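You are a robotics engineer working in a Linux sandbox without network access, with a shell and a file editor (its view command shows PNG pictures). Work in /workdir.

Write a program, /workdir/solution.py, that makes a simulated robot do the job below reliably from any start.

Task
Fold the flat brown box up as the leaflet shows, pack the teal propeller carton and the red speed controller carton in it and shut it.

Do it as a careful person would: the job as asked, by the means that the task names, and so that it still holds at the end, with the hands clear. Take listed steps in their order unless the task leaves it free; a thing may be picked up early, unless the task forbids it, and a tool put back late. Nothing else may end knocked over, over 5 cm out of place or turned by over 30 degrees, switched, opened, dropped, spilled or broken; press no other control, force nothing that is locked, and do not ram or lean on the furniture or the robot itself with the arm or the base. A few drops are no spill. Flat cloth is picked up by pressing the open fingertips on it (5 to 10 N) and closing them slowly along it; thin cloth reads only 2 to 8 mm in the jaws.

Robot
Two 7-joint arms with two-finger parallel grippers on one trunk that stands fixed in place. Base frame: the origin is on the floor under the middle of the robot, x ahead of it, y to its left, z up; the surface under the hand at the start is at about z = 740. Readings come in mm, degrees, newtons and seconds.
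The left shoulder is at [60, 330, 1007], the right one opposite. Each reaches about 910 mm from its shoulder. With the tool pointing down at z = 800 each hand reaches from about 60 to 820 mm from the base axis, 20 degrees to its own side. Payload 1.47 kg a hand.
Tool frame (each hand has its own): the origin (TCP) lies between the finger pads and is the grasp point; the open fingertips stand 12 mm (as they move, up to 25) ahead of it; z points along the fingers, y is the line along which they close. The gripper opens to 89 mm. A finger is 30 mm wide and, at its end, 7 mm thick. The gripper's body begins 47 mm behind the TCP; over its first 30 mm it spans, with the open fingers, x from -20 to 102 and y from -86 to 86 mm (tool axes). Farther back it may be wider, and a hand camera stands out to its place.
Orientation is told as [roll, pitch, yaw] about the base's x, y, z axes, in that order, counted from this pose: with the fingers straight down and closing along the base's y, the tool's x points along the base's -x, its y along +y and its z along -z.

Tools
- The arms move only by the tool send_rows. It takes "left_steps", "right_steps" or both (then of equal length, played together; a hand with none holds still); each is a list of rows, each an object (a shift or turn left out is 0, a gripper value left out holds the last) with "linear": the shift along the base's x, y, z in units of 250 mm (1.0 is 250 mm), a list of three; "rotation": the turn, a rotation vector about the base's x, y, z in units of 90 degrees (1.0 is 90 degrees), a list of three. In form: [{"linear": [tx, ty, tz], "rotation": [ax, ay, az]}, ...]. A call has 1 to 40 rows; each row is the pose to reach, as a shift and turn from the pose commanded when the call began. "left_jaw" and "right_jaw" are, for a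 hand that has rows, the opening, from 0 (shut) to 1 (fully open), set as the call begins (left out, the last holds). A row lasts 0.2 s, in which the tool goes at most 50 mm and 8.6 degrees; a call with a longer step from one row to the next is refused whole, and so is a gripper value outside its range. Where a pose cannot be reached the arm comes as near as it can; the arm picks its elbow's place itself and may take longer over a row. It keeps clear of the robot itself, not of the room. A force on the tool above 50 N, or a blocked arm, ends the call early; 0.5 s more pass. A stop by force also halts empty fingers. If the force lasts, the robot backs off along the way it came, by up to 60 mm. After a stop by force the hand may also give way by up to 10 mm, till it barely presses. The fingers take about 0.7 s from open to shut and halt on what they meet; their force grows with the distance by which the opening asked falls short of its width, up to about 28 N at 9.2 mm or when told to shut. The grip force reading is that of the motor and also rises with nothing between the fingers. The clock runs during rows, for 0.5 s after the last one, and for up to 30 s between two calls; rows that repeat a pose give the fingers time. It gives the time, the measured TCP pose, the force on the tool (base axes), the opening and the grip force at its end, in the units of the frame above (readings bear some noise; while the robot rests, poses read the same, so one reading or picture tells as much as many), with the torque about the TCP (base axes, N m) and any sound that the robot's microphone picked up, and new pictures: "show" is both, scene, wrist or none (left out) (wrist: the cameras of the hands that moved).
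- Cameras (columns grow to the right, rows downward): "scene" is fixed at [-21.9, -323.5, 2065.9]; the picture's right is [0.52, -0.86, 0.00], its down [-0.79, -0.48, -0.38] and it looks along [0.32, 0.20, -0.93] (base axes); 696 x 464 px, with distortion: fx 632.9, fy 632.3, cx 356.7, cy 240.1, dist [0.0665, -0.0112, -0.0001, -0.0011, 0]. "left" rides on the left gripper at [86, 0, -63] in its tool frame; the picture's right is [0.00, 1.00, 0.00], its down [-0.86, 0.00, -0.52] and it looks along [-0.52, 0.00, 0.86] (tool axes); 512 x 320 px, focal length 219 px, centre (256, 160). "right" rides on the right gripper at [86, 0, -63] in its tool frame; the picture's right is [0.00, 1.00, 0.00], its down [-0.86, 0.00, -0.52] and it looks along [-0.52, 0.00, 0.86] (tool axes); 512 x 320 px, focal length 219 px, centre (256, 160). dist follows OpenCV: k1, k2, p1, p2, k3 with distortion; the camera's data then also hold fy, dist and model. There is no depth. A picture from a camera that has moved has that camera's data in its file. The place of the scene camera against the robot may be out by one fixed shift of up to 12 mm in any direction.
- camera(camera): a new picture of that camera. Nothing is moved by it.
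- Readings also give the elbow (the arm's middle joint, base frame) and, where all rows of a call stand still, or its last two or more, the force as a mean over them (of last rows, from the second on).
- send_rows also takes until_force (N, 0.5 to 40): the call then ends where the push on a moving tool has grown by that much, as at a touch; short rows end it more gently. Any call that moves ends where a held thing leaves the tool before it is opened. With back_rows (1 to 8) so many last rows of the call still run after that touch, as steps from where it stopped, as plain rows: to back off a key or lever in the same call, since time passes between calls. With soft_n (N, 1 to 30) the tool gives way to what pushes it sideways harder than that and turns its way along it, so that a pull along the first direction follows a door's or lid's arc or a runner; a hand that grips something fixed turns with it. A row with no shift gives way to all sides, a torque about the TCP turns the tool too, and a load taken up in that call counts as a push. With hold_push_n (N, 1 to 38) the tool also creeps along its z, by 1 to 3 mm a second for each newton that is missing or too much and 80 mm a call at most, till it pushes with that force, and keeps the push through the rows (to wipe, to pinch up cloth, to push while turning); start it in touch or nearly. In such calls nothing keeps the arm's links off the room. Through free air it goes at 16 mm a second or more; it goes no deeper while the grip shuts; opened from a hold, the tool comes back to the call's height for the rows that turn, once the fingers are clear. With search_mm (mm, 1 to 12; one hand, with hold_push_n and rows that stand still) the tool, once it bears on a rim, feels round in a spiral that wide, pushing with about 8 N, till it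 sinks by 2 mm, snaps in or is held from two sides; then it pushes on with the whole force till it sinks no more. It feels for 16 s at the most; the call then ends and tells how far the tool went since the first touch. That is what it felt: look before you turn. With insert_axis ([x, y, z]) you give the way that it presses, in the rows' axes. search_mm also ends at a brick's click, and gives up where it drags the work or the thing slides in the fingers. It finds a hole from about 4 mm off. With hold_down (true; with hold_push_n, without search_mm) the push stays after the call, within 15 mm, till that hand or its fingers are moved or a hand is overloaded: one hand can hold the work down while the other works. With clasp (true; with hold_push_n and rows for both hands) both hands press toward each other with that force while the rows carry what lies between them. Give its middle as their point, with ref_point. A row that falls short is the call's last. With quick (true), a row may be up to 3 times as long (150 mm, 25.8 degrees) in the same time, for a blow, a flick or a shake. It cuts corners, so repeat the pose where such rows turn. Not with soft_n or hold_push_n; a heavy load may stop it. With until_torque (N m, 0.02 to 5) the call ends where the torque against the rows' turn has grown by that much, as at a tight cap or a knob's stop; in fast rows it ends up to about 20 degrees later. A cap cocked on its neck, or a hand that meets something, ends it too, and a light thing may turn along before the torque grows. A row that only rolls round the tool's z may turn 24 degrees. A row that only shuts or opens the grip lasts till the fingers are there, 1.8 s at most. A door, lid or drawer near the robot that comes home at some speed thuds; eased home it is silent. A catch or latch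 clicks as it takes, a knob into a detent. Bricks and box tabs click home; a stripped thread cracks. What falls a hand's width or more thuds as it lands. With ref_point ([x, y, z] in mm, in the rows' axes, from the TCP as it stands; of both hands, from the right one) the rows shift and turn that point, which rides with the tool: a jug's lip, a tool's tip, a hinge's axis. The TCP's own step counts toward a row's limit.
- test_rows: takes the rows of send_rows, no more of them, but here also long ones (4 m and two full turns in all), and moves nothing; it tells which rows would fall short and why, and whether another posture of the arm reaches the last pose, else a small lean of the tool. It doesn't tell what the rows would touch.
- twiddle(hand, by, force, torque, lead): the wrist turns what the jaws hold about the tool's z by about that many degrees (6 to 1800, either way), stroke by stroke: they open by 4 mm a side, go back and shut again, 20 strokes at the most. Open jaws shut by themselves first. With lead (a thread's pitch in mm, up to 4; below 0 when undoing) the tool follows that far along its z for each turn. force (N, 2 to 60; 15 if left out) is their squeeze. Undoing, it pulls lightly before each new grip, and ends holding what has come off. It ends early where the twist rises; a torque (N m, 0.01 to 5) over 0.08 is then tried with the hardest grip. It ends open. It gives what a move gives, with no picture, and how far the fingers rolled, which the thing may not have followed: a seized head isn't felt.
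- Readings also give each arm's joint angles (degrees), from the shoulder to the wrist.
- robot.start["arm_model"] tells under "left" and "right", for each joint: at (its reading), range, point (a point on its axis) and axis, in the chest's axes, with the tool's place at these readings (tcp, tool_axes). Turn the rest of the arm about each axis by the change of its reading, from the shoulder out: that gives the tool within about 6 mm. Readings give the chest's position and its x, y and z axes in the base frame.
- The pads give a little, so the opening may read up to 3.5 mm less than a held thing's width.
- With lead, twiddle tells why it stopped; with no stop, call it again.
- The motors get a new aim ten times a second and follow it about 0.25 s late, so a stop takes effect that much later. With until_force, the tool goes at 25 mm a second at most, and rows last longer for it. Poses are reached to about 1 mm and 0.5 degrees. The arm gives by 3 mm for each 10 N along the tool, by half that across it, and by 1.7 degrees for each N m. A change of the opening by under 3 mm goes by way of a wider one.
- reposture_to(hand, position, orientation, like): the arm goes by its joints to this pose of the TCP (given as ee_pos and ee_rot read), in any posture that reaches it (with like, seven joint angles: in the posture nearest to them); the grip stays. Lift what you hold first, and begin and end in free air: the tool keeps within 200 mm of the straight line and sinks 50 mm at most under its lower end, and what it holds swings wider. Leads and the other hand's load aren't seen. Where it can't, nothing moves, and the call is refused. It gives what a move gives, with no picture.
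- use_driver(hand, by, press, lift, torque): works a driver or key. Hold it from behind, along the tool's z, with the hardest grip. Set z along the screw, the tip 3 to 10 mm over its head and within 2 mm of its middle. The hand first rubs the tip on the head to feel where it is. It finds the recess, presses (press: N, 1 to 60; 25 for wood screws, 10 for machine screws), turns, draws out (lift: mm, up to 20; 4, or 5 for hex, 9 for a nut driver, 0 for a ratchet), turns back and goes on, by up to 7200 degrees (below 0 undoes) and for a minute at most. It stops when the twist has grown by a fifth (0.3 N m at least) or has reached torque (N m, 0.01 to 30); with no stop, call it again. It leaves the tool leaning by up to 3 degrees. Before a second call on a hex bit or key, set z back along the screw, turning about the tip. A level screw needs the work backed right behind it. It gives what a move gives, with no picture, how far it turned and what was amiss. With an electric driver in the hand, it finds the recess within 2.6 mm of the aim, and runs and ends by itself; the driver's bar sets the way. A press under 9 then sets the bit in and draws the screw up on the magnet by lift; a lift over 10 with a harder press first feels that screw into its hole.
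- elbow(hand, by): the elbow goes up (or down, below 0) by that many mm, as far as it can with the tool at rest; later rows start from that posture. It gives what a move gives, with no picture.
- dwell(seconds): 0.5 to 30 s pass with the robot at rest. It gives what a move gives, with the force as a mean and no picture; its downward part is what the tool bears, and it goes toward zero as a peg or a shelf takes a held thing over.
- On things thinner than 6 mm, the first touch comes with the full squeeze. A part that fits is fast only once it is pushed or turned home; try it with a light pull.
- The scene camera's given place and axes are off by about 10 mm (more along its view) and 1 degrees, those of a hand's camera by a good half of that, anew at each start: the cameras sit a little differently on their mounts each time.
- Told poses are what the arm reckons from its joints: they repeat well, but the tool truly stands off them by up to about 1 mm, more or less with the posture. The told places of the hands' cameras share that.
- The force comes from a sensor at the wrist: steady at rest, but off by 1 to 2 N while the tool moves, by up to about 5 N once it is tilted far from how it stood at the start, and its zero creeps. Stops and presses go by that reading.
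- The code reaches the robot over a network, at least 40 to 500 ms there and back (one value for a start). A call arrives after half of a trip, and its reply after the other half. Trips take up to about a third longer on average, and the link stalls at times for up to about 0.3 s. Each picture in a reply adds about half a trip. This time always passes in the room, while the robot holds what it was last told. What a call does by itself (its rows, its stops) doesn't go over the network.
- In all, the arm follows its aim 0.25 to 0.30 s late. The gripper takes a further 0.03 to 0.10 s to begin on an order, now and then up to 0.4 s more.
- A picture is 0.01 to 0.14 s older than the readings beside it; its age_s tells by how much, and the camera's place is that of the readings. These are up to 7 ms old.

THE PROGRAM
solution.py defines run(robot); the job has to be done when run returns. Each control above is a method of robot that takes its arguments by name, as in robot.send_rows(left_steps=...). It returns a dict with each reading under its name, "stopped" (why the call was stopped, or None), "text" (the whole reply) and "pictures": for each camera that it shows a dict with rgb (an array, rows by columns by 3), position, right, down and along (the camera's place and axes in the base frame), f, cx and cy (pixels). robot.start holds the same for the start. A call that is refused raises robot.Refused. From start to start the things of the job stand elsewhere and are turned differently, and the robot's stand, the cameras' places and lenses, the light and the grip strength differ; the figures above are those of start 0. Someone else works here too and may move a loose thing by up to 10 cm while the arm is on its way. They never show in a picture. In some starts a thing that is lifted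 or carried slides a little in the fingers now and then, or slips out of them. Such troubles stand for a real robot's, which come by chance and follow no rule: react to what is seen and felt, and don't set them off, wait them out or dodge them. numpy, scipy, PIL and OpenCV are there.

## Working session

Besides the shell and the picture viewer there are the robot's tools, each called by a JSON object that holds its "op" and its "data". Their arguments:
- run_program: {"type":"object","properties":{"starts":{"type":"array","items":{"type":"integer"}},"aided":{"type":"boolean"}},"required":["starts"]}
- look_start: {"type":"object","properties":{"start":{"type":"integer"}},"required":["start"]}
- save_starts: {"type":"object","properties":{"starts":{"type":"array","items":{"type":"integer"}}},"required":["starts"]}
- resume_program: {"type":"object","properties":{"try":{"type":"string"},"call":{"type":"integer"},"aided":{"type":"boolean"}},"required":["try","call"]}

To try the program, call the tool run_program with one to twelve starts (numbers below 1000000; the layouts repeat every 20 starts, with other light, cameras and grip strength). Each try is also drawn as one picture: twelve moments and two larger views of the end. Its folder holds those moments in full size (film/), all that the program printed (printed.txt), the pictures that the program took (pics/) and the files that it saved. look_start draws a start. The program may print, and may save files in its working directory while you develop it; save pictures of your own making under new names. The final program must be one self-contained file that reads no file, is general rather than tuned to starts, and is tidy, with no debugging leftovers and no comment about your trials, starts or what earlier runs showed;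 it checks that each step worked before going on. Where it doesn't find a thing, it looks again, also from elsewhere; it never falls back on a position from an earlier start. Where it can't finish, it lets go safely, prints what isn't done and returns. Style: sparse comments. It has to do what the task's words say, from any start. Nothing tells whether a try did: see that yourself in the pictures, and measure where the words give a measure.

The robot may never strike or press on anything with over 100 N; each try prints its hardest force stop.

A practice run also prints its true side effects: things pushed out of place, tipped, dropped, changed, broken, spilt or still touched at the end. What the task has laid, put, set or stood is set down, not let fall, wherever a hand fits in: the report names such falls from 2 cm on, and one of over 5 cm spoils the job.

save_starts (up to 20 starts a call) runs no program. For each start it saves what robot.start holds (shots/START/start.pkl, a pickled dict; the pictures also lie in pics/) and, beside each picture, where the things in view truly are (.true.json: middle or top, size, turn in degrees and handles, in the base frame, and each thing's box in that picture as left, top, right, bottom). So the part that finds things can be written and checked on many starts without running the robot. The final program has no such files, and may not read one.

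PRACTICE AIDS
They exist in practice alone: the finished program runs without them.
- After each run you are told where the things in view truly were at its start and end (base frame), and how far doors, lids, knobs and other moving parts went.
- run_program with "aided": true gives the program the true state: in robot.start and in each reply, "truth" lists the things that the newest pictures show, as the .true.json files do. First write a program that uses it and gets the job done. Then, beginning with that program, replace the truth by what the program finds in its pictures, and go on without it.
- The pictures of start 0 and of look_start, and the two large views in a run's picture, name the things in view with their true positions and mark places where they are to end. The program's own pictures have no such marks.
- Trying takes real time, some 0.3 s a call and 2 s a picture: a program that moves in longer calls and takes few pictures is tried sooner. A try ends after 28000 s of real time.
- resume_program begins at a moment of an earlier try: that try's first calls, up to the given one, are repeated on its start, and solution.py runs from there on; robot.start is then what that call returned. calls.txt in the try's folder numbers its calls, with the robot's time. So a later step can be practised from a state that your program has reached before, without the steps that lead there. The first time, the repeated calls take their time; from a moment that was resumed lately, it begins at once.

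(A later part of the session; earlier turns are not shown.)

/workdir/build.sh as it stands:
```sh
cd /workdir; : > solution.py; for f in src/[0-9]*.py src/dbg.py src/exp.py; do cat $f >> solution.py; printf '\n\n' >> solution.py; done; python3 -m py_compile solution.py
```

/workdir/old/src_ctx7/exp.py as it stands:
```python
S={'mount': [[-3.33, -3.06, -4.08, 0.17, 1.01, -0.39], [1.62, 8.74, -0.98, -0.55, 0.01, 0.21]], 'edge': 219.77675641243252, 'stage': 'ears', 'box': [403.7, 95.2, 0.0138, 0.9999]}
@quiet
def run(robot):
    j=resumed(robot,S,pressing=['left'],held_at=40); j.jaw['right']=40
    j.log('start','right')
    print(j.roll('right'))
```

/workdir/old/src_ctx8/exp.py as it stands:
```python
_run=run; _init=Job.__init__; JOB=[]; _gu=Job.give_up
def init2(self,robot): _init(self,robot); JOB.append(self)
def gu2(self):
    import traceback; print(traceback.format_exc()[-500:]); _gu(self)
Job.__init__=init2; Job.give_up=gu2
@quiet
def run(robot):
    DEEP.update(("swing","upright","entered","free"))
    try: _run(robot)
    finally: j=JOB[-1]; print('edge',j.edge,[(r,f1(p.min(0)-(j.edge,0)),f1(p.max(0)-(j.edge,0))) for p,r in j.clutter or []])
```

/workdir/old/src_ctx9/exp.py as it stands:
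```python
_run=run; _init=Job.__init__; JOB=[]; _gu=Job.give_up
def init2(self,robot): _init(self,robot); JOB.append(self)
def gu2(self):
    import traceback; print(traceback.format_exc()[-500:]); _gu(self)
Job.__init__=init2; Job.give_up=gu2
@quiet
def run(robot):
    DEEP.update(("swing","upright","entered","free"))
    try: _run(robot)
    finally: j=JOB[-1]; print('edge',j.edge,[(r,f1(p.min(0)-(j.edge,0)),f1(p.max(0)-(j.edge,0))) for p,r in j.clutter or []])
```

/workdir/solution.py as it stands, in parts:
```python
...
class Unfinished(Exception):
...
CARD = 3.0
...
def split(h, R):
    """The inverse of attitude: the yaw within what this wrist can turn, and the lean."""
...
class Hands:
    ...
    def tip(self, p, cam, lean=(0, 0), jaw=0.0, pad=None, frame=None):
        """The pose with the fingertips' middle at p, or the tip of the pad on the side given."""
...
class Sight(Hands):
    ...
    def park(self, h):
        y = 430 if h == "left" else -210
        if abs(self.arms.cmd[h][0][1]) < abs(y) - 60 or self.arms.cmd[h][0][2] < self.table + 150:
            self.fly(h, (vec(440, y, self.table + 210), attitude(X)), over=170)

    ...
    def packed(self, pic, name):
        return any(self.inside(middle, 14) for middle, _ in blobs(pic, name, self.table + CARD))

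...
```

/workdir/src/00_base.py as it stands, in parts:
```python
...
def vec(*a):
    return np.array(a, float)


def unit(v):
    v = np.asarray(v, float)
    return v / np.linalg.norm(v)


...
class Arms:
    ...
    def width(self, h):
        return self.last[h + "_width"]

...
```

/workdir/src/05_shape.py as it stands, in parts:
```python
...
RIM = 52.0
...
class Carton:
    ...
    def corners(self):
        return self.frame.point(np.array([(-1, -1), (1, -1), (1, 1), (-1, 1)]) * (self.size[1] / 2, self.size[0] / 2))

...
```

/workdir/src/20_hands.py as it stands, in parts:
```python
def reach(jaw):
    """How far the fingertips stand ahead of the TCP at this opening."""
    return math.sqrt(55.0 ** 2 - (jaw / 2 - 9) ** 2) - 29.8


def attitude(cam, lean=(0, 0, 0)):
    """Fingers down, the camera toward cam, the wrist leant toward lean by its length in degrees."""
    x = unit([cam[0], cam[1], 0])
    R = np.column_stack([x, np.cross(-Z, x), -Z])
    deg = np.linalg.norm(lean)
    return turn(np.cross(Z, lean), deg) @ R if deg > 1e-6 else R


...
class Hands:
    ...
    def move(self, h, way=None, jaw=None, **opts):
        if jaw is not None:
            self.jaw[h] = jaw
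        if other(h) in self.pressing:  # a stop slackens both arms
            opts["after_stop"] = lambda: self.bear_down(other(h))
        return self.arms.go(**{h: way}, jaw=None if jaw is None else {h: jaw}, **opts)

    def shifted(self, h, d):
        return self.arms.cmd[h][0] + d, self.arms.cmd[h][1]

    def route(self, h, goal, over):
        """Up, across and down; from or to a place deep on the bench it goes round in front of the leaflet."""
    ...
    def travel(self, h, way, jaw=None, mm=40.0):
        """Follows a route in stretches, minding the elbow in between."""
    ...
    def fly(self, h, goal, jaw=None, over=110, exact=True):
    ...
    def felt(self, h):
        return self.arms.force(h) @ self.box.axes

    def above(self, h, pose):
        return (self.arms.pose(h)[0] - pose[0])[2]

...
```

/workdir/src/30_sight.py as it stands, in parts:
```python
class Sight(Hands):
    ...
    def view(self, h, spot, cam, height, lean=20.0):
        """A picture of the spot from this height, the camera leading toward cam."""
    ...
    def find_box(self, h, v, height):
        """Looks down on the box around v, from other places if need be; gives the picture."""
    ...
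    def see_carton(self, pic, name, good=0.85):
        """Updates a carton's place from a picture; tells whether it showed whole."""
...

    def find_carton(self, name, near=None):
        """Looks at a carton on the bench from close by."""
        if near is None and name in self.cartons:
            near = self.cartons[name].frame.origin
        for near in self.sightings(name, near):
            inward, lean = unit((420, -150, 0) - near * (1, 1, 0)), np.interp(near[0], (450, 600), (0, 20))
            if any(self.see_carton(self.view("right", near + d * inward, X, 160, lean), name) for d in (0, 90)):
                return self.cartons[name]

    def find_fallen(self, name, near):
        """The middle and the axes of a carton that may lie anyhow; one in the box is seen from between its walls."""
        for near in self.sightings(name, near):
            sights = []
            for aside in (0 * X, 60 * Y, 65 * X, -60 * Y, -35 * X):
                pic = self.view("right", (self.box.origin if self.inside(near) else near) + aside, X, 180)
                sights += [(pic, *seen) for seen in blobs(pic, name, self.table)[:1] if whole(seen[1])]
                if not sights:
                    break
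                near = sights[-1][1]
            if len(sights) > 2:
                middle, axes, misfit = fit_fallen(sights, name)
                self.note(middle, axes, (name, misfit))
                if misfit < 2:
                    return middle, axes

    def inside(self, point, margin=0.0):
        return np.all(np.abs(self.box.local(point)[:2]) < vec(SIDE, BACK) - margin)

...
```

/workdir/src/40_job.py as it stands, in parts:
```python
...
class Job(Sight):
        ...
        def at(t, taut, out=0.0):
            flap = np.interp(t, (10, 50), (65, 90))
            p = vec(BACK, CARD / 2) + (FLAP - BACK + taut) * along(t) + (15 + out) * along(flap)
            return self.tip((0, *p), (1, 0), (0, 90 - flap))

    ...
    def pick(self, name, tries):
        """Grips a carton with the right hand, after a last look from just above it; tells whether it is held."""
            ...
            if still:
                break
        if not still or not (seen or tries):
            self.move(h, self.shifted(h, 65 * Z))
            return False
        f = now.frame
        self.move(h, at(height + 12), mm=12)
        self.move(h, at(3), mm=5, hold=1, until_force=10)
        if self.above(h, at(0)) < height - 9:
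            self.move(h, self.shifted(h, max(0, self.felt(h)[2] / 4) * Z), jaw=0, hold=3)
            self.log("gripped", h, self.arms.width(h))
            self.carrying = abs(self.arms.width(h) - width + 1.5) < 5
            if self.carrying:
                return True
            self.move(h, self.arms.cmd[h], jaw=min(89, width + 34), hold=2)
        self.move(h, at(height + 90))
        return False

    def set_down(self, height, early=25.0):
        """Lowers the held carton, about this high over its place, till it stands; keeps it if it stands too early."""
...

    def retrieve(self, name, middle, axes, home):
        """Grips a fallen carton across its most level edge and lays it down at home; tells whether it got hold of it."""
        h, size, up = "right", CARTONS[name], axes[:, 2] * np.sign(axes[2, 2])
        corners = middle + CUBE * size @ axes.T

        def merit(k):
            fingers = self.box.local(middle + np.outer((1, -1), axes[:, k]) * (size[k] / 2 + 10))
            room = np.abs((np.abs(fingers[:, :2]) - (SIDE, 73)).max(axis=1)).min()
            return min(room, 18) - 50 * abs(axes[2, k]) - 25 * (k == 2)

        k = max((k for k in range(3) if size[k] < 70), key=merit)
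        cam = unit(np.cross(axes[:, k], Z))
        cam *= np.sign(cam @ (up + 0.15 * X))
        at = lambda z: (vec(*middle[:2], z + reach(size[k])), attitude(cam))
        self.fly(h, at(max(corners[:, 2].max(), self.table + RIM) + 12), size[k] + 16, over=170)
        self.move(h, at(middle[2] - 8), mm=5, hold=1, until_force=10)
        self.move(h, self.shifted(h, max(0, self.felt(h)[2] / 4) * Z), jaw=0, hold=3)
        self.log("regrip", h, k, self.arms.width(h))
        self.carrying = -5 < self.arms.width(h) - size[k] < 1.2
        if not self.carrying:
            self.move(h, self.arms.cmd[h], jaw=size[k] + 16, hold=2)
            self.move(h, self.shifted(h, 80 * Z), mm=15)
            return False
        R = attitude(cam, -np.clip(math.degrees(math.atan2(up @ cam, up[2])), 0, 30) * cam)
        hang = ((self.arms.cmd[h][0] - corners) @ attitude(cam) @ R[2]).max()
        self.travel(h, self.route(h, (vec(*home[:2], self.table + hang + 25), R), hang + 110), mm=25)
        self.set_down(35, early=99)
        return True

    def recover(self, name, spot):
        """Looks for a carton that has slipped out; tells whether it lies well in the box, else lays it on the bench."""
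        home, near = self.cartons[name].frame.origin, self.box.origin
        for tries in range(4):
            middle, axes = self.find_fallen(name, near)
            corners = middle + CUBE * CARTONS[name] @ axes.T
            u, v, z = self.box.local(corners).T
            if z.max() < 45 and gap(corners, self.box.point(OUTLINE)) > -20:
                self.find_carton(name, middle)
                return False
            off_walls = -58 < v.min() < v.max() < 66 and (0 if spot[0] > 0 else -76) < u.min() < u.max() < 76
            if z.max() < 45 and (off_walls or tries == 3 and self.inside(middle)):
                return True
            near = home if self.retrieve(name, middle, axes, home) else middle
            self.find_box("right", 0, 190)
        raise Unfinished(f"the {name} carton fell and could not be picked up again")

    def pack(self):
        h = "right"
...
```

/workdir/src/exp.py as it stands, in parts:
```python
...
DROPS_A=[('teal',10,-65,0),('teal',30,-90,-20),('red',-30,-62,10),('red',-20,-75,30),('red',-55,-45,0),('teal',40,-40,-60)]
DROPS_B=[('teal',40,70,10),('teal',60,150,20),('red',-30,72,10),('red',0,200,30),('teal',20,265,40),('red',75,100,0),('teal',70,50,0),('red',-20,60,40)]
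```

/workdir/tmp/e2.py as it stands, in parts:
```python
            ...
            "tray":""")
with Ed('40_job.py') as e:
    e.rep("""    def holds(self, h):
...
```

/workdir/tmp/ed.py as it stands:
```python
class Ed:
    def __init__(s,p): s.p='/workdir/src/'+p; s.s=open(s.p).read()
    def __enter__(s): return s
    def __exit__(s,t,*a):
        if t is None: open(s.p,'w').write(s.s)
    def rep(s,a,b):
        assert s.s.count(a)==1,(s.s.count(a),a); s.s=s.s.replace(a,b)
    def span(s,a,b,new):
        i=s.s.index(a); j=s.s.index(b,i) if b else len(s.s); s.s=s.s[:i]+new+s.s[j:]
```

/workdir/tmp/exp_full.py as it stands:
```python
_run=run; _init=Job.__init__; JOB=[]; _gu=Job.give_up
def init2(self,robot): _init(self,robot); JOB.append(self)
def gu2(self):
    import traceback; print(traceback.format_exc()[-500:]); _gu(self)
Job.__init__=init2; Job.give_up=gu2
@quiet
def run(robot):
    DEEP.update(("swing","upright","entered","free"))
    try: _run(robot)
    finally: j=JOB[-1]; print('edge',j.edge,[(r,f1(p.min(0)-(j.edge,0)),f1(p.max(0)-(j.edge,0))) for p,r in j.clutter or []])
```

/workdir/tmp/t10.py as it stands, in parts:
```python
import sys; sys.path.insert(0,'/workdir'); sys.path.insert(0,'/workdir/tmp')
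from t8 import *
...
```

```bash
cd /workdir && for d in $(ls -d runs/* | tail -2); do grep -v '^   see\|repost\|gripped\| down \|thud' $d/log.txt | cut -c1-120; done
```

```text
==== teal 10 -65 0
fallen 10 teal [7.7 22.6 13.0] tilt 2 top 24 mis 0.35 err [-0.4 1.3 -0.0] 180 23.0 90.0
692s regrip r 1 39.2  [7.7 22.4 5.2] F [-0.5 0.3 -0.1] ebL=94 bw=10 box [0.3 -1.7] 0 
fallen 16 teal [144.7 -241.7 7.6] tilt 4 top 20 mis 0.44 err [-0.9 0.8 -2.4] 180 20.0 91.0
recovered False
==== teal 30 -90 -20
fallen 26 teal [-32.3 -137.1 12.4] tilt 9 top 30 mis 0.84 err [-2.2 0.1 2.4] 0 20.0 36.0
826s regrip r 1 39.2  [-31.9 -136.7 4.4] F [-0.4 -0.0 0.0]  box [0.1 -2.0] 0 
fallen 32 teal [142.9 -243.4 9.1] tilt 2 top 21 mis 0.53 err [-0.3 1.5 -0.9] 0 20.0 37.0
recovered False
==== red -30 -62 10
fallen 42 red [-39.3 -6.5 6.1] tilt 10 top 22 mis 0.62 err [-2.8 -0.4 -6.9] 180 23.0 -169.0
recovered True
fallen 47 red [-39.7 -6.8 12.5] tilt 24 top 34 mis 0.67 err [-3.2 -0.7 -0.5] 180 23.0 -169.0
971s regrip r 1 49.3  [-39.1 -7.3 4.4] F [-0.5 0.1 -0.1]  box [0.5 -1.9] 0 
==== red -20 -75 30
fallen 57 red [-43.2 -54.0 28.8] tilt 86 top 56 mis 0.59 err [-2.4 -1.5 0.8] 90 53.0 176.0
1093s regrip r 0 57.2  [-43.2 -51.6 42.8] F [-3.4 -0.5 10.1] sL=92 box [3.6 -1.0] 0 
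fallen 63 red [53.0 -272.8 10.0] tilt 24 top 32 mis 0.60 err [-3.9 0.2 -0.0] 0 20.0 177.0
recovered False
==== red -55 -45 0
fallen 73 red [-53.4 -42.0 17.8] tilt 21 top 40 mis 0.63 err [-1.9 0.7 4.8] 0 23.0 177.0
1264s regrip r 1 0.0  [-52.1 -41.1 52.7] F [-1.3 -3.7 12.5]  box [2.8 29.6] -1 
fallen 79 red [-52.7 -42.1 17.5] tilt 20 top 39 mis 0.62 err [-2.3 0.4 4.5] 0 23.0 176.0
1308s regrip r 1 0.0  [-51.1 -40.1 52.7] F [0.6 -1.5 11.3] bw=12 box [3.2 31.4] 0 
fallen 85 red [-52.8 -42.1 17.5] tilt 20 top 39 mis 0.60 err [-1.8 0.0 4.5] 0 23.0 176.0
1351s regrip r 1 0.0  [-50.6 -40.4 52.7] F [-0.3 -3.0 11.3]  box [1.7 30.7] 0 
fallen 91 red [-52.5 -41.7 18.0] tilt 19 top 39 mis 0.61 err [-1.7 0.6 5.0] 0 23.0 176.0
recovered True
fallen 96 red [-52.5 -41.8 17.9] tilt 19 top 39 mis 0.61 err [-1.7 0.5 4.9] 0 23.0 176.0
1409s regrip r 1 0.0  [-50.2 -41.2 52.8] F [-0.3 -2.9 10.4]  box [3.2 30.1] 0 
fallen 102 red [-52.0 -42.8 13.1] tilt 12 top 31 mis 0.56 err [-1.6 0.0 0.1] 0 23.0 176.0
1452s regrip r 0 60.1  [-52.1 -43.5 6.1] F [-0.7 0.1 2.4] sL=90 box [6.8 -5.8] -1 
fallen 108 red [-57.7 -40.7 18.9] tilt 24 top 42 mis 0.70 err [-1.9 0.1 5.9] 0 23.0 176.0
1489s regrip r 1 0.0  [-56.2 -39.9 52.9] F [0.6 -0.8 7.7]  box [-0.1 31.7] 0 
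==== teal 40 -40 -60
fallen 118 teal [21.6 -9.8 14.1] tilt 4 top 27 mis 0.52 err [-1.1 0.6 1.1] 180 23.0 -147.0
1576s regrip r 1 39.2  [21.6 -10.3 5.9] F [-0.1 -0.2 0.0]  box [0.1 -2.1] 0 
fallen 124 teal [143.2 -394.8 7.0] tilt 4 top 19 mis 0.64 err [-0.4 0.7 -3.0] 180 20.0 -146.0
recovered False
{}{'view': -456, 'pick': -407, 'run': -364, 'retrieve': -427, 'set_down': -432}
==== teal 40 70 10
fallen 11 teal [-9.1 58.7 13.5] tilt 5 top 28 mis 0.38 err [-0.8 -0.8 -1.5] 177 28.0 -93.0
786s regrip r 1 0.0  [-9.4 58.7 38.6] F [-0.2 -0.1 -0.4] sR=92 ebL=94 ebR=92 bw=10 box [0.7 -0.1] 0 
fallen 17 teal [-9.3 58.4 13.6] tilt 5 top 28 mis 0.36 err [-1.7 -0.8 -1.4] 177 28.0 -93.0
818s regrip r 1 0.0  [-9.8 58.2 38.6] F [0.4 0.1 -0.4]  box [-0.1 0.5] 0 
fallen 23 teal [-9.1 58.2 13.7] tilt 5 top 28 mis 0.35 err [-1.8 -0.6 -2.3] 177 28.0 -94.0
851s regrip r 1 0.0  [-9.3 58.5 38.9] F [0.2 -0.0 0.0] ebR=90 box [0.5 0.4] 0 
fallen 29 teal [-8.7 58.2 13.5] tilt 5 top 28 mis 0.35 err [-0.7 -0.5 -2.5] 177 28.0 -94.0
recovered True
fallen 34 teal [-8.9 58.2 14.0] tilt 4 top 27 mis 0.40 err [-0.8 -0.5 -2.0] 177 28.0 -94.0
899s regrip r 1 39.2  [-8.8 58.4 6.7] F [0.0 0.3 -0.3] ebL=91 box [-0.3 0.5] 0 
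==== teal 60 150 20
fallen 45 teal [49.2 149.3 12.8] tilt 1 top 24 mis 0.56 err [-0.9 -0.6 -0.2] 180 23.0 -107.0
1001s regrip r 1 39.2  [53.4 147.8 19.3] F [0.3 -0.4 -0.2] bw=12 wL=73 box [-2.0 5.0] 1 12
fallen 51 teal [199.4 451.6 9.2] tilt 2 top 20 mis 0.36 err [-1.0 -0.0 -0.8] 180 20.0 -107.0
recovered False
==== red -30 72 10
fallen 61 red [-15.0 77.9 30.9] tilt 57 top 63 mis 0.71 err [-1.5 -1.0 -4.1] 51 66.0 176.0
1127s regrip r 1 49.9  [-14.9 78.0 22.8] F [0.1 -0.3 -0.2] ebR=86 box [0.2 0.6] 0 2
fallen 67 red [-68.1 407.2 10.6] tilt 22 top 31 mis 0.41 err [-3.8 -0.1 0.6] 0 20.0 -175.0
recovered False
==== red 0 200 30
fallen 77 red [7.1 197.2 10.9] tilt 5 top 24 mis 0.96 err [-1.0 -0.6 -2.1] 0 23.0 147.0
1242s regrip r 1 49.5  [7.6 197.6 3.2] F [-0.5 -0.8 2.4]  box [-4.9 0.0] 3 11
fallen 83 red [-67.4 408.7 10.9] tilt 26 top 35 mis 0.52 err [-3.7 0.9 0.9] 0 20.0 146.0
recovered False
==== teal 20 265 40
fallen 97 teal [16.7 257.3 31.8] tilt 33 top 62 mis 0.44 err [-0.7 0.1 -1.2] 148 63.0 -154.0
1383s regrip r 1 44.4  [16.1 258.0 24.8] F [0.4 -0.4 -0.1] lid=-2 flap=33 box [-8.7 -10.7] 2 11
fallen 103 teal [20.0 243.1 13.2] tilt 2 top 24 mis 0.38 err [-1.0 0.1 0.2] 179 23.0 -179.0
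1414s regrip r 1 39.2  [19.9 243.7 6.0] F [0.3 -0.1 0.0] flap=49 box [-4.1 2.0] 2 11
fallen 109 teal [196.6 468.9 8.5] tilt 3 top 20 mis 0.45 err [-1.3 0.6 -1.5] 180 20.0 -179.0
recovered False
==== red 75 100 0
fallen 123 red [73.0 113.2 21.9] tilt 89 top 47 mis 0.95 err [-2.0 -0.3 -6.1] 90 53.0 -174.0
1561s regrip r 0 57.2  [73.1 112.8 13.5] F [-0.0 -0.1 -0.2] lid=-0 box [-2.2 4.7] 1 12
fallen 129 red [-72.6 401.2 9.7] tilt 21 top 30 mis 0.42 err [-4.7 -0.5 -0.3] 0 20.0 -173.0
recovered False
==== teal 70 50 0
fallen 147 teal [71.0 39.7 58.7] tilt 2 top 69 mis 0.40 err [-0.5 0.1 -1.3] 178 71.0 -91.0
1738s regrip r 1 39.2  [71.8 40.2 51.2] F [0.0 0.0 -0.3]  box [0.5 -0.3] 0 
fallen 153 teal [194.0 469.3 9.2] tilt 2 top 21 mis 0.35 err [-0.8 0.2 -0.8] 180 20.0 -92.0
recovered False
==== red -20 60 40
fallen 163 red [-14.0 56.8 23.4] tilt 50 top 50 mis 0.84 err [-0.8 -0.3 -3.6] 41 51.0 136.0
1870s regrip r 0 57.2  [-13.8 56.5 15.9] F [0.3 0.1 0.1]  box [-0.1 -0.5] 0 
  ! 1888s retrieve ['the right forearm leant on something, up to 84 N'] stopped in row 1 (right hand): the arm was block
  ! 1891s set_down ['the right forearm leant on something, up to 84 N'] stopped in row 1 (right hand): the arm was block
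  ! 1893s set_down ['the right forearm leant on something, up to 79 N'] stopped in row 1 (right hand): the arm was block
  ! 1896s set_down ['the right forearm leant on something, up to 19 N'] stopped in row 3 (right hand): the arm was block
  ! 1898s view ['the right forearm leant on something, up to 83 N'] stopped in row 1 (right hand): the arm was blocked (
fallen 169 red [-67.3 410.1 10.0] tilt 28 top 35 mis 0.43 err [-3.9 1.4 -0.0] 0 20.0 139.0
recovered False
{'run': 637, 'retrieve': 617}{'view': -473, 'retrieve': -477, 'set_down': -484, 'overview': -375}
```

```bash
cd /workdir && python3 - <<'EOF'
import sys; sys.path.insert(0,'/workdir/tmp')
from ed import Ed
s=open('/workdir/src/40_job.py').read()
a=s.index('        at = lambda z: (vec(*middle[:2], z + reach(size[k]))'); b=s.index('    def recover(')
s=s[:a]+'''        at, top = lambda z: (vec(*middle[:2], z + reach(size[k])), attitude(cam)), corners[:, 2].max()
        self.fly(h, at(max(top, self.table + RIM) + 12), size[k] + 16, over=170)
        self.move(h, at(middle[2] - 8), mm=5, hold=1, until_force=10)
        if self.above(h, at(top)) > -5 or not self.grip(size[k], size[k] + 16, 1.2):
            self.move(h, self.shifted(h, 80 * Z), mm=15)
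            return False
        R = attitude(-Y, np.clip(math.degrees(math.atan2(up @ cam, up[2])), 0, 30) * Y)  # let go at a lean, it topples flat
        hang = ((self.arms.cmd[h][0] - corners) @ attitude(cam) @ R[2]).max()
        self.travel(h, self.route(h, (vec(*home[:2], self.table + hang + 25), R), hang + 110), mm=25)
        self.set_down(35, early=99)
        return True

'''+s[b:]
open('/workdir/src/40_job.py','w').write(s)
with Ed('40_job.py') as e:
    e.rep('''        if self.above(h, at(0)) < height - 9:
            self.move(h, self.shifted(h, max(0, self.felt(h)[2] / 4) * Z), jaw=0, hold=3)
            self.log("gripped", h, self.arms.width(h))
            self.carrying = abs(self.arms.width(h) - width + 1.5) < 5
            if self.carrying:
                return True
            self.move(h, self.arms.cmd[h], jaw=min(89, width + 34), hold=2)
        self.move(h, at(height + 90))
        return False
''','''        if self.above(h, at(0)) < height - 9 and self.grip(width, min(89, width + 34), 3.5):
            return True
        self.move(h, at(height + 90))
        return False

    def grip(self, width, jaw, slack):
        """Shuts the right hand on a carton of this width; opens to jaw again if it has not got it."""
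        h = "right"
        self.move(h, self.shifted(h, max(0, self.felt(h)[2] / 4) * Z), jaw=0, hold=3)
        self.log("gripped", h, self.arms.width(h))
        self.carrying = -6.5 < self.arms.width(h) - width < slack
        if not self.carrying:
            self.move(h, self.arms.cmd[h], jaw=jaw, hold=2)
        return self.carrying
''')
    e.rep('''            near = home if self.retrieve(name, middle, axes, home) else middle
            self.find_box("right", 0, 190)
''','''            near = home if self.retrieve(name, middle, axes, home) else middle
            if near is home and self.find_carton(name, home).size[2] < 45:
                return False
            self.find_box("right", 0, 190)
''')
with Ed('30_sight.py') as e:
    e.rep('''    def find_carton(self, name, near=None):''','''    def close_view(self, spot, height):
        """A picture of the spot by the right hand, which leans less near its own shoulder."""
        return self.view("right", spot, X, height, 20 if spot[1] > -70 else np.interp(spot[0], (450, 600), (0, 20)))

    def find_carton(self, name, near=None):''')
    e.rep('''            inward, lean = unit((420, -150, 0) - near * (1, 1, 0)), np.interp(near[0], (450, 600), (0, 20))
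            if any(self.see_carton(self.view("right", near + d * inward, X, 160, lean), name) for d in (0, 90)):
''','''            inward = unit((420, -150, 0) - near * (1, 1, 0))
            if any(self.see_carton(self.close_view(near + d * inward, 160), name) for d in (0, 90)):
''')
    e.rep('''            for aside in (0 * X, 60 * Y, 65 * X, -60 * Y, -35 * X):
                pic = self.view("right", (self.box.origin if self.inside(near) else near) + aside, X, 180)
''','''            for aside in (0 * X, 60 * Y, 65 * X, -60 * Y if near[1] > -150 else 120 * Y, -35 * X):
                pic = self.close_view((self.box.origin if self.inside(near) else near) + aside, 180)
''')
with Ed('exp.py') as e:
    e.span("DROPS_B=","\n","DROPS_B=[('red',-20,60,40),('red',75,100,0),('red',-60,340,20),('teal',40,70,50)]") if False else None
s=open('/workdir/src/exp.py').read(); s=s[:s.index('DROPS_B=[')]+"DROPS_B=[('red',-20,60,40),('red',-70,370,20),('teal',20,262,40)]\n"; open('/workdir/src/exp.py','w').write(s)
EOF
bash build.sh && echo built
```

```text
built
```

{"op": "resume_program", "data": {"try": "072_start47", "call": 445, "aided": true}}

```text
start 47: the program ran to its end; ended at 1122 s after 365 calls; force stops 0; side effects: box board was dropped, not set down; box props was dropped, not set down; teal propeller carton was let fall 7 cm into its place; red speed controller carton was let fall 10 cm into its place; picture: runs/079_start47/film.png
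truly, at the start (base frame, mm): flat brown box middle [454.0, 142.0, 741.0], turned -152.0 degrees; teal propeller carton middle [604.0, -225.0, 750.0], turned -118.0 degrees; flat brown box inside top [455.0, 141.0, 743.0], turned -152.0 degrees; red speed controller carton middle [378.0, -196.0, 750.0], turned 174.0 degrees; flat brown box front wall middle [406.0, 232.0, 741.0], turned to -0.0 degrees (shut 90.0, open 0.0); flat brown box wall top middle [393.0, 256.0, 741.0], turned to -0.0 degrees (shut 90.0, open 0.0); flat brown box right side middle [356.0, 90.0, 741.0], turned to 0.0 degrees (shut 90.0, open 0.0); flat brown box inner wall middle [380.0, 280.0, 741.0], turned to 0.0 degrees (shut 90.0, open 0.0); flat brown box right front ear middle [308.0, 180.0, 741.0], turned to -0.0 degrees (shut 90.0, open 0.0); flat brown box left side middle [552.0, 195.0, 741.0], turned to 0.0 degrees (shut 90.0, open 0.0); flat brown box left front ear middle [504.0, 285.0, 741.0], turned to -0.0 degrees (shut 90.0, open 0.0); flat brown box back wall middle [502.0, 53.0, 741.0], turned to -0.0 degrees (shut 90.0, open 0.0); flat brown box right lid wing middle [460.0, -82.0, 741.0], turned to 0.0 degrees (shut 90.0, open 0.0); flat brown box right back ear middle [404.0, 1.0, 741.0], turned to 0.0 degrees (shut 90.0, open 0.0); flat brown box left back ear middle [600.0, 106.0, 741.0], turned to 0.0 degrees (shut 90.0, open 0.0); flat brown box lid flap middle [591.0, -112.0, 741.0], turned to 0.0 degrees (shut 90.0, open 0.0)
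truly, at the end (base frame, mm): flat brown box middle [475.0, 189.0, 755.0], turned -178.0 degrees; teal propeller carton middle [510.0, -60.0, 769.0], turned -124.0 degrees; flat brown box inside top [475.0, 187.0, 757.0], turned -178.0 degrees; red speed controller carton middle [415.0, -162.0, 750.0], turned -18.0 degrees; flat brown box wall top middle [473.0, 253.0, 818.0], turned to 78.3 degrees (shut 90.0, open 0.0); flat brown box right side middle [389.0, 181.0, 780.0], turned to 90.7 degrees (shut 90.0, open 0.0); flat brown box right back ear middle [420.0, 107.0, 765.0], turned to 82.0 degrees (shut 90.0, open 0.0); flat brown box inner wall middle [473.0, 253.0, 794.0], turned to 100.7 degrees (shut 90.0, open 0.0); flat brown box left back ear middle [538.0, 117.0, 767.0], turned to 94.1 degrees (shut 90.0, open 0.0); flat brown box front wall middle [472.0, 260.0, 794.0], turned to 89.5 degrees (shut 90.0, open 0.0); flat brown box left side middle [563.0, 188.0, 780.0], turned to 88.6 degrees (shut 90.0, open 0.0); flat brown box left front ear middle [530.0, 259.0, 794.0], turned to 89.6 degrees (shut 90.0, open 0.0); flat brown box back wall middle [479.0, 89.0, 742.0], turned to 12.0 degrees (shut 90.0, open 0.0); flat brown box right lid wing middle [401.0, -13.0, 761.0], turned to 89.0 degrees (shut 90.0, open 0.0); flat brown box lid middle [483.0, -6.0, 742.0], turned to -2.1 degrees (shut 90.0, open 0.0); flat brown box left lid wing middle [565.0, -6.0, 761.0], turned to 92.6 degrees (shut 90.0, open 0.0)
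truly, parts that move: flat brown box front wall turns from 90 (shut) to 0 (open) degrees: -0 at the start, -0 to 89.6 on the way, 89.5 at the end; flat brown box wall top turns from 90 (shut) to 0 (open) degrees: -0 at the start, -0 to 78.4 on the way, 78.3 at the end; flat brown box right side turns from 90 (shut) to 0 (open) degrees: 0 at the start, 0 to 91.6 on the way, 90.7 at the end; flat brown box inner wall turns from 90 (shut) to 0 (open) degrees: 0 at the start, 0 to 100.7 on the way, 100.7 at the end; flat brown box right front ear turns from 90 (shut) to 0 (open) degrees: -0 at the start, -0 to 89.6 on the way, 89.6 at the end; flat brown box left side turns from 90 (shut) to 0 (open) degrees: 0 at the start, 0 to 88.6 on the way, 88.6 at the end; flat brown box left front ear turns from 90 (shut) to 0 (open) degrees: -0 at the start, -0 to 89.6 on the way, 89.6 at the end; flat brown box back wall turns from 90 (shut) to 0 (open) degrees: -0 at the start, -0 to 12.3 on the way, 12 at the end
```

```bash
cd /workdir && for d in $(ls -d runs/* | tail -1); do grep -v '^   see\|repost\|thud' $d/log.txt | cut -c1-120; done; cp tmp/exp_full.py src/exp.py; bash build.sh; echo built
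```

```text
==== red -20 60 40
741s gripped r 49.5  [-90.6 406.6 2.2] F [-0.1 -0.0 0.0] sL=89 sR=89 ebR=94 fw=90 top=78 in=101 bw=10 wR=89 box [0.4 0.7
fallen 11 red [-15.9 51.0 9.1] tilt 8 top 23 mis 0.68 err [-2.3 -1.1 -4.9] 2 25.0 149.0
778s gripped r 0.0  [-10.5 45.1 22.6] F [-1.1 1.8 11.2] sR=91 ebL=94 lid=-2 wL=93 flap=69 box [4.4 -9.1] 0 
fallen 17 red [-0.2 18.4 8.3] tilt 4 top 21 mis 0.91 err [-2.2 -0.2 -4.7] 0 23.0 147.0
recovered True
fallen 22 red [-0.1 18.2 8.5] tilt 6 top 22 mis 0.82 err [-2.1 -0.0 -4.5] 0 23.0 147.0
826s gripped r 57.2  [1.7 18.2 3.2] F [0.6 1.2 5.3] ebR=82 bw=12 box [-1.7 -2.8] 0 
840s down r 57.2 7.9 stopped [-88.9 399.3 1.8] F [0.3 -0.3 0.8]  box [-1.7 -2.8] 0 
841s down r 57.2 7.7 stopped [-89.0 399.2 1.6] F [-0.5 -0.0 0.7]  box [-1.7 -2.8] 0 
==== red -70 370 20
868s gripped r 49.3  [-91.0 401.9 2.2] F [0.2 -0.1 -0.2]  box [0.6 -0.0] 0 
fallen 33 red [-71.4 337.5 11.9] tilt 24 top 35 mis 0.77 err [-3.4 0.6 1.9] 0 20.0 -18.0
recovered False
==== teal 20 262 40
953s gripped r 39.2  [106.2 421.0 2.3] F [0.2 -0.3 -0.2]  box [0.9 -0.2] 0 
fallen 46 teal [27.7 251.4 33.6] tilt 30 top 65 mis 0.57 err [-1.8 0.7 -1.4] 29 66.0 -136.0
1007s gripped r 41.6  [27.2 252.2 26.0] F [0.3 -0.3 0.1] flap=35 box [-8.2 -19.7] 3 10
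fallen 52 teal [30.2 260.0 29.2] tilt 20 top 55 mis 0.48 err [-1.7 0.0 -0.8] 22 57.0 -130.0
1039s gripped r 42.0  [29.8 260.7 21.6] F [0.1 -0.0 0.0] flap=42 box [-4.0 2.6] 2 10
fallen 58 teal [25.5 250.7 28.9] tilt 20 top 55 mis 0.57 err [-0.7 0.0 -0.1] 20 55.0 -128.0
1071s gripped r 42.9  [25.6 251.2 21.0] F [0.1 -0.2 0.0] flap=48 box [-3.5 -1.7] 1 10
fallen 65 teal [35.3 250.0 28.3] tilt 19 top 53 mis 0.53 err [-1.6 0.4 -0.7] 20 55.0 -126.0
1107s gripped r 42.5  [35.2 250.4 20.5] F [0.1 -0.3 -0.2] flap=49 box [-4.4 0.1] 3 10
Traceback (most recent call last):
  File "solution.py", line 1658, in run
    ok=j.recover(name,(32,8) if name=='teal' else (-35,0)); print('recovered',ok)
  File "solution.py", line 1441, in recover
    raise Unfinished(f"the {name} carton fell and could not be picked up again")
<run_path>.Unfinished: the teal carton fell and could not be picked up again

{}{'overview': -359}
built
```

```bash
cd /workdir && python3 - <<'EOF'
import sys; sys.path.insert(0,'/workdir/tmp')
from ed import Ed
with Ed('40_job.py') as e:
    e.rep("def retrieve(self, name, middle, axes, home):","def retrieve(self, name, middle, axes, home, inward=0.0):")
    e.rep('''        cam = unit(np.cross(axes[:, k], Z))
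''','''        length = axes[:, int(k == 0)] * size[int(k == 0)]
        middle = middle + inward * length * np.sign(length @ (self.box.origin - middle))
        cam = unit(np.cross(axes[:, k], Z))
''')
    e.rep("        for tries in range(4):\n            middle, axes = self.find_fallen(name, near)","        for inward in (0, 0.25, -0.25, 0.1):\n            middle, axes = self.find_fallen(name, near)")
    e.rep("(off_walls or tries == 3 and self.inside(middle))","(off_walls or inward == 0.1 and self.inside(middle))")
    e.rep("self.retrieve(name, middle, axes, home) else middle","self.retrieve(name, middle, axes, home, inward) else middle")
EOF
sed -n '/    def set_down/,/    # ---- shutting/p' src/40_job.py
```

```text
    def set_down(self, height, early=25.0):
        """Lowers the held carton, about this high over its place, till it stands; keeps it if it stands too early."""
        h, goal = "right", self.shifted("right", -height * Z)
        for force in (4.5, 9) if self.arms.width(h) > 12 else ():
            self.move(h, (goal[0] - 4 * Z, goal[1]), mm=4, hold=1, until_force=force)
            self.log("down", h, self.arms.width(h), self.above(h, goal))
            if not 3 < self.above(h, goal) <= early:
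                break
        held = self.arms.width(h) > 12
        if held and self.above(h, goal) > early:
            self.move(h, (goal[0] + height * Z, goal[1]), mm=20)
            return False
        if held:
            self.move(h, self.shifted(h, 1.5 * Z), jaw=self.arms.width(h) + 12, hold=2)
        self.carrying = False
        self.move(h, self.shifted(h, 85 * Z), mm=25)
        return held

    def retrieve(self, name, middle, axes, home, inward=0.0):
        """Grips a fallen carton across its most level edge and lays it down at home; tells whether it got hold of it."""
        h, size, up = "right", CARTONS[name], axes[:, 2] * np.sign(axes[2, 2])
        corners = middle + CUBE * size @ axes.T

        def merit(k):
            fingers = self.box.local(middle + np.outer((1, -1), axes[:, k]) * (size[k] / 2 + 10))
            room = np.abs((np.abs(fingers[:, :2]) - (SIDE, 73)).max(axis=1)).min()
            return min(room, 18) - 50 * abs(axes[2, k]) - 25 * (k == 2)

        k = max((k for k in range(3) if size[k] < 70), key=merit)
        length = axes[:, int(k == 0)] * size[int(k == 0)]
        middle = middle + inward * length * np.sign(length @ (self.box.origin - middle))
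        cam = unit(np.cross(axes[:, k], Z))
        cam *= np.sign(cam @ (up + 0.15 * X))
        at, top = lambda z: (vec(*middle[:2], z + reach(size[k])), attitude(cam)), corners[:, 2].max()
        self.fly(h, at(max(top, self.table + RIM) + 12), size[k] + 16, over=170)
        self.move(h, at(middle[2] - 8), mm=5, hold=1, until_force=10)
        if self.above(h, at(top)) > -5 or not self.grip(size[k], size[k] + 16, 1.2):
            self.move(h, self.shifted(h, 80 * Z), mm=15)
            return False
        R = attitude(-Y, np.clip(math.degrees(math.atan2(up @ cam, up[2])), 0, 30) * Y)  # let go at a lean, it topples flat
        hang = ((self.arms.cmd[h][0] - corners) @ attitude(cam) @ R[2]).max()
        self.travel(h, self.route(h, (vec(*home[:2], self.table + hang + 25), R), hang + 110), mm=25)
        self.set_down(35, early=99)
        return True

    def recover(self, name, spot):
        """Looks for a carton that has slipped out; tells whether it lies well in the box, else lays it on the bench."""
        home, near = self.cartons[name].frame.origin, self.box.origin
        for inward in (0, 0.25, -0.25, 0.1):
            middle, axes = self.find_fallen(name, near)
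            corners = middle + CUBE * CARTONS[name] @ axes.T
            u, v, z = self.box.local(corners).T
            if z.max() < 45 and gap(corners, self.box.point(OUTLINE)) > -20:
                self.find_carton(name, middle)
                return False
            off_walls = -58 < v.min() < v.max() < 66 and (0 if spot[0] > 0 else -76) < u.min() < u.max() < 76
            if z.max() < 45 and (off_walls or inward == 0.1 and self.inside(middle)):
                return True
            near = home if self.retrieve(name, middle, axes, home, inward) else middle
            if near is home and self.find_carton(name, home).size[2] < 45:
                return False
            self.find_box("right", 0, 190)
        raise Unfinished(f"the {name} carton fell and could not be picked up again")

    def pack(self):
        h = "right"
        self.park("left")
        places = {"teal": ((32, 8), (0, -1)), "red": ((-35, 0), (1, 0))}
        for name, (spot, cam) in places.items():
            let_go = placed = False
            for tries in range(7):
                pic = self.find_box(h, 0, 190)
                if placed and self.packed(pic, name) or let_go and self.recover(name, spot):
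                    break
                if let_go:
                    let_go = placed = False
                    continue
                carton = self.find_carton(name)
                if not self.pick(name, tries):
                    continue
                grasp = self.arms.cmd[h]
                self.travel(h, self.route(h, self.tip((*spot, CARD + RIM + 17), cam, jaw=carton.size[1]), 125), mm=30)
                self.log("carried", h, self.arms.width(h))
                placed, let_go = self.set_down(RIM + 14), True
                if self.carrying:
                    self.travel(h, self.route(h, (grasp[0] + 30 * Z, grasp[1]), 125), mm=30)
                    self.set_down(30, early=99)
            else:
                raise Unfinished(f"the {name} carton is not in the box")

    # ---- shutting ----
```

```bash
cd /workdir && python3 - <<'EOF'
import sys; sys.path.insert(0,'/workdir/tmp')
from ed import Ed
s=open('/workdir/src/40_job.py').read()
a=s.index('    def pack('); b=s.index('    # ---- shutting')
s=s[:a]+'''    def put_in(self, name, spot, cam, tries):
        """Carries a carton to its spot in the box; tells whether it lies there."""
        h, carton = "right", self.find_carton(name)
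        if carton.size[2] > 45 and not tries:
            return self.recover(name, spot)
        if not self.pick(name, tries):
            return False
        grasp = self.arms.cmd[h]
        self.travel(h, self.route(h, self.tip((*spot, CARD + RIM + 17), cam, jaw=self.arms.width(h)), 125), mm=30)
        self.log("carried", h, self.arms.width(h))
        placed = self.set_down(RIM + 14)
        if self.carrying:
            self.travel(h, self.route(h, (grasp[0] + 30 * Z, grasp[1]), 125), mm=30)
            self.set_down(30, early=99)
        return self.packed(self.find_box(h, 0, 190), name) and placed or self.recover(name, spot)

    def pack(self):
        self.park("left")
        for name, spot, cam in (("teal", (32, 8), (0, -1)), ("red", (-35, 0), (1, 0))):
            for tries in range(6):
                self.find_box("right", 0, 190)
                if self.put_in(name, spot, cam, tries):
                    break
            else:
                raise Unfinished(f"the {name} carton is not in the box")

'''+s[b:]
open('/workdir/src/40_job.py','w').write(s)
with Ed('40_job.py') as e:
    e.rep("for inward in (0, 0.25, -0.25, 0.1):","for tries, inward in enumerate((0, 0.25, -0.25, 0)):")
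    e.rep("inward == 0.1 and","tries == 3 and")
    e.rep("home, inward=0.0):","home, inward):")
EOF
cat > final.py <<'EOF'
import glob,re,py_compile
head='''"""Folds the flat mailer box, packs the two cartons and shuts it.

One hand holds the card down while the other one folds; both look with their own cameras.
Lengths are in mm, angles in degrees, forces in newtons.
"""
'''
parts=[re.sub(r'(?m)^ *self\.(log|note)\(.*\n','',open(f).read()).strip('\n') for f in sorted(glob.glob('/workdir/src/[0-9]*.py'))]
s=head+'\n\n\n'.join(parts)+'\n'
assert '.log("' not in s and 'note(' not in s
open('/workdir/solution.py','w').write(s); py_compile.compile('/workdir/solution.py',doraise=True); print(len(s.split('\n')),'lines')
EOF
python3 final.py; python3 -m pyflakes solution.py 2>&1 | head; awk 'length>130' solution.py | wc -l; grep -n '#' solution.py | cut -c1-170
```

```text
1514 lines
python3.13: No module named pyflakes
1
18:READY = np.array([20.0, -25, 0, 140, 0, 50, 20])  # elbow up, the camera ahead of the hand
165:# The blank in its own frame (mm): u across, v toward the lid, the origin in the middle of the base.
380:# Kinds of mark: the channel, the half width of a dark band (0 for a step), the flanks, the usual contrast, a weight.
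604:        if other(h) in self.pressing:  # a stop slackens both arms
736:        self.robot.dwell(seconds=0.5)  # the arm has to be still for the camera's told place to be that of the picture
759:    # ---- the box ----
839:    # ---- the cartons ----
915:    # ---- making room ----
923:                v, high = Y, min(most, np.interp(x, (360, 395), (25, 95)))  # the near wing must not be under the shoulder
1047:    # ---- holding ----
1082:    # ---- folding ----
1220:            way = ((-165, 55), (-135, 55), (-110, 62), (-85, 63), (-65, 60), (-50, 56))  # the inner wall now stays bent
1316:    # ---- packing ----
1392:        R = attitude(-Y, np.clip(math.degrees(math.atan2(up @ cam, up[2])), 0, 30) * Y)  # let go at a lean, it topples flat
1442:    # ---- shutting ----
```

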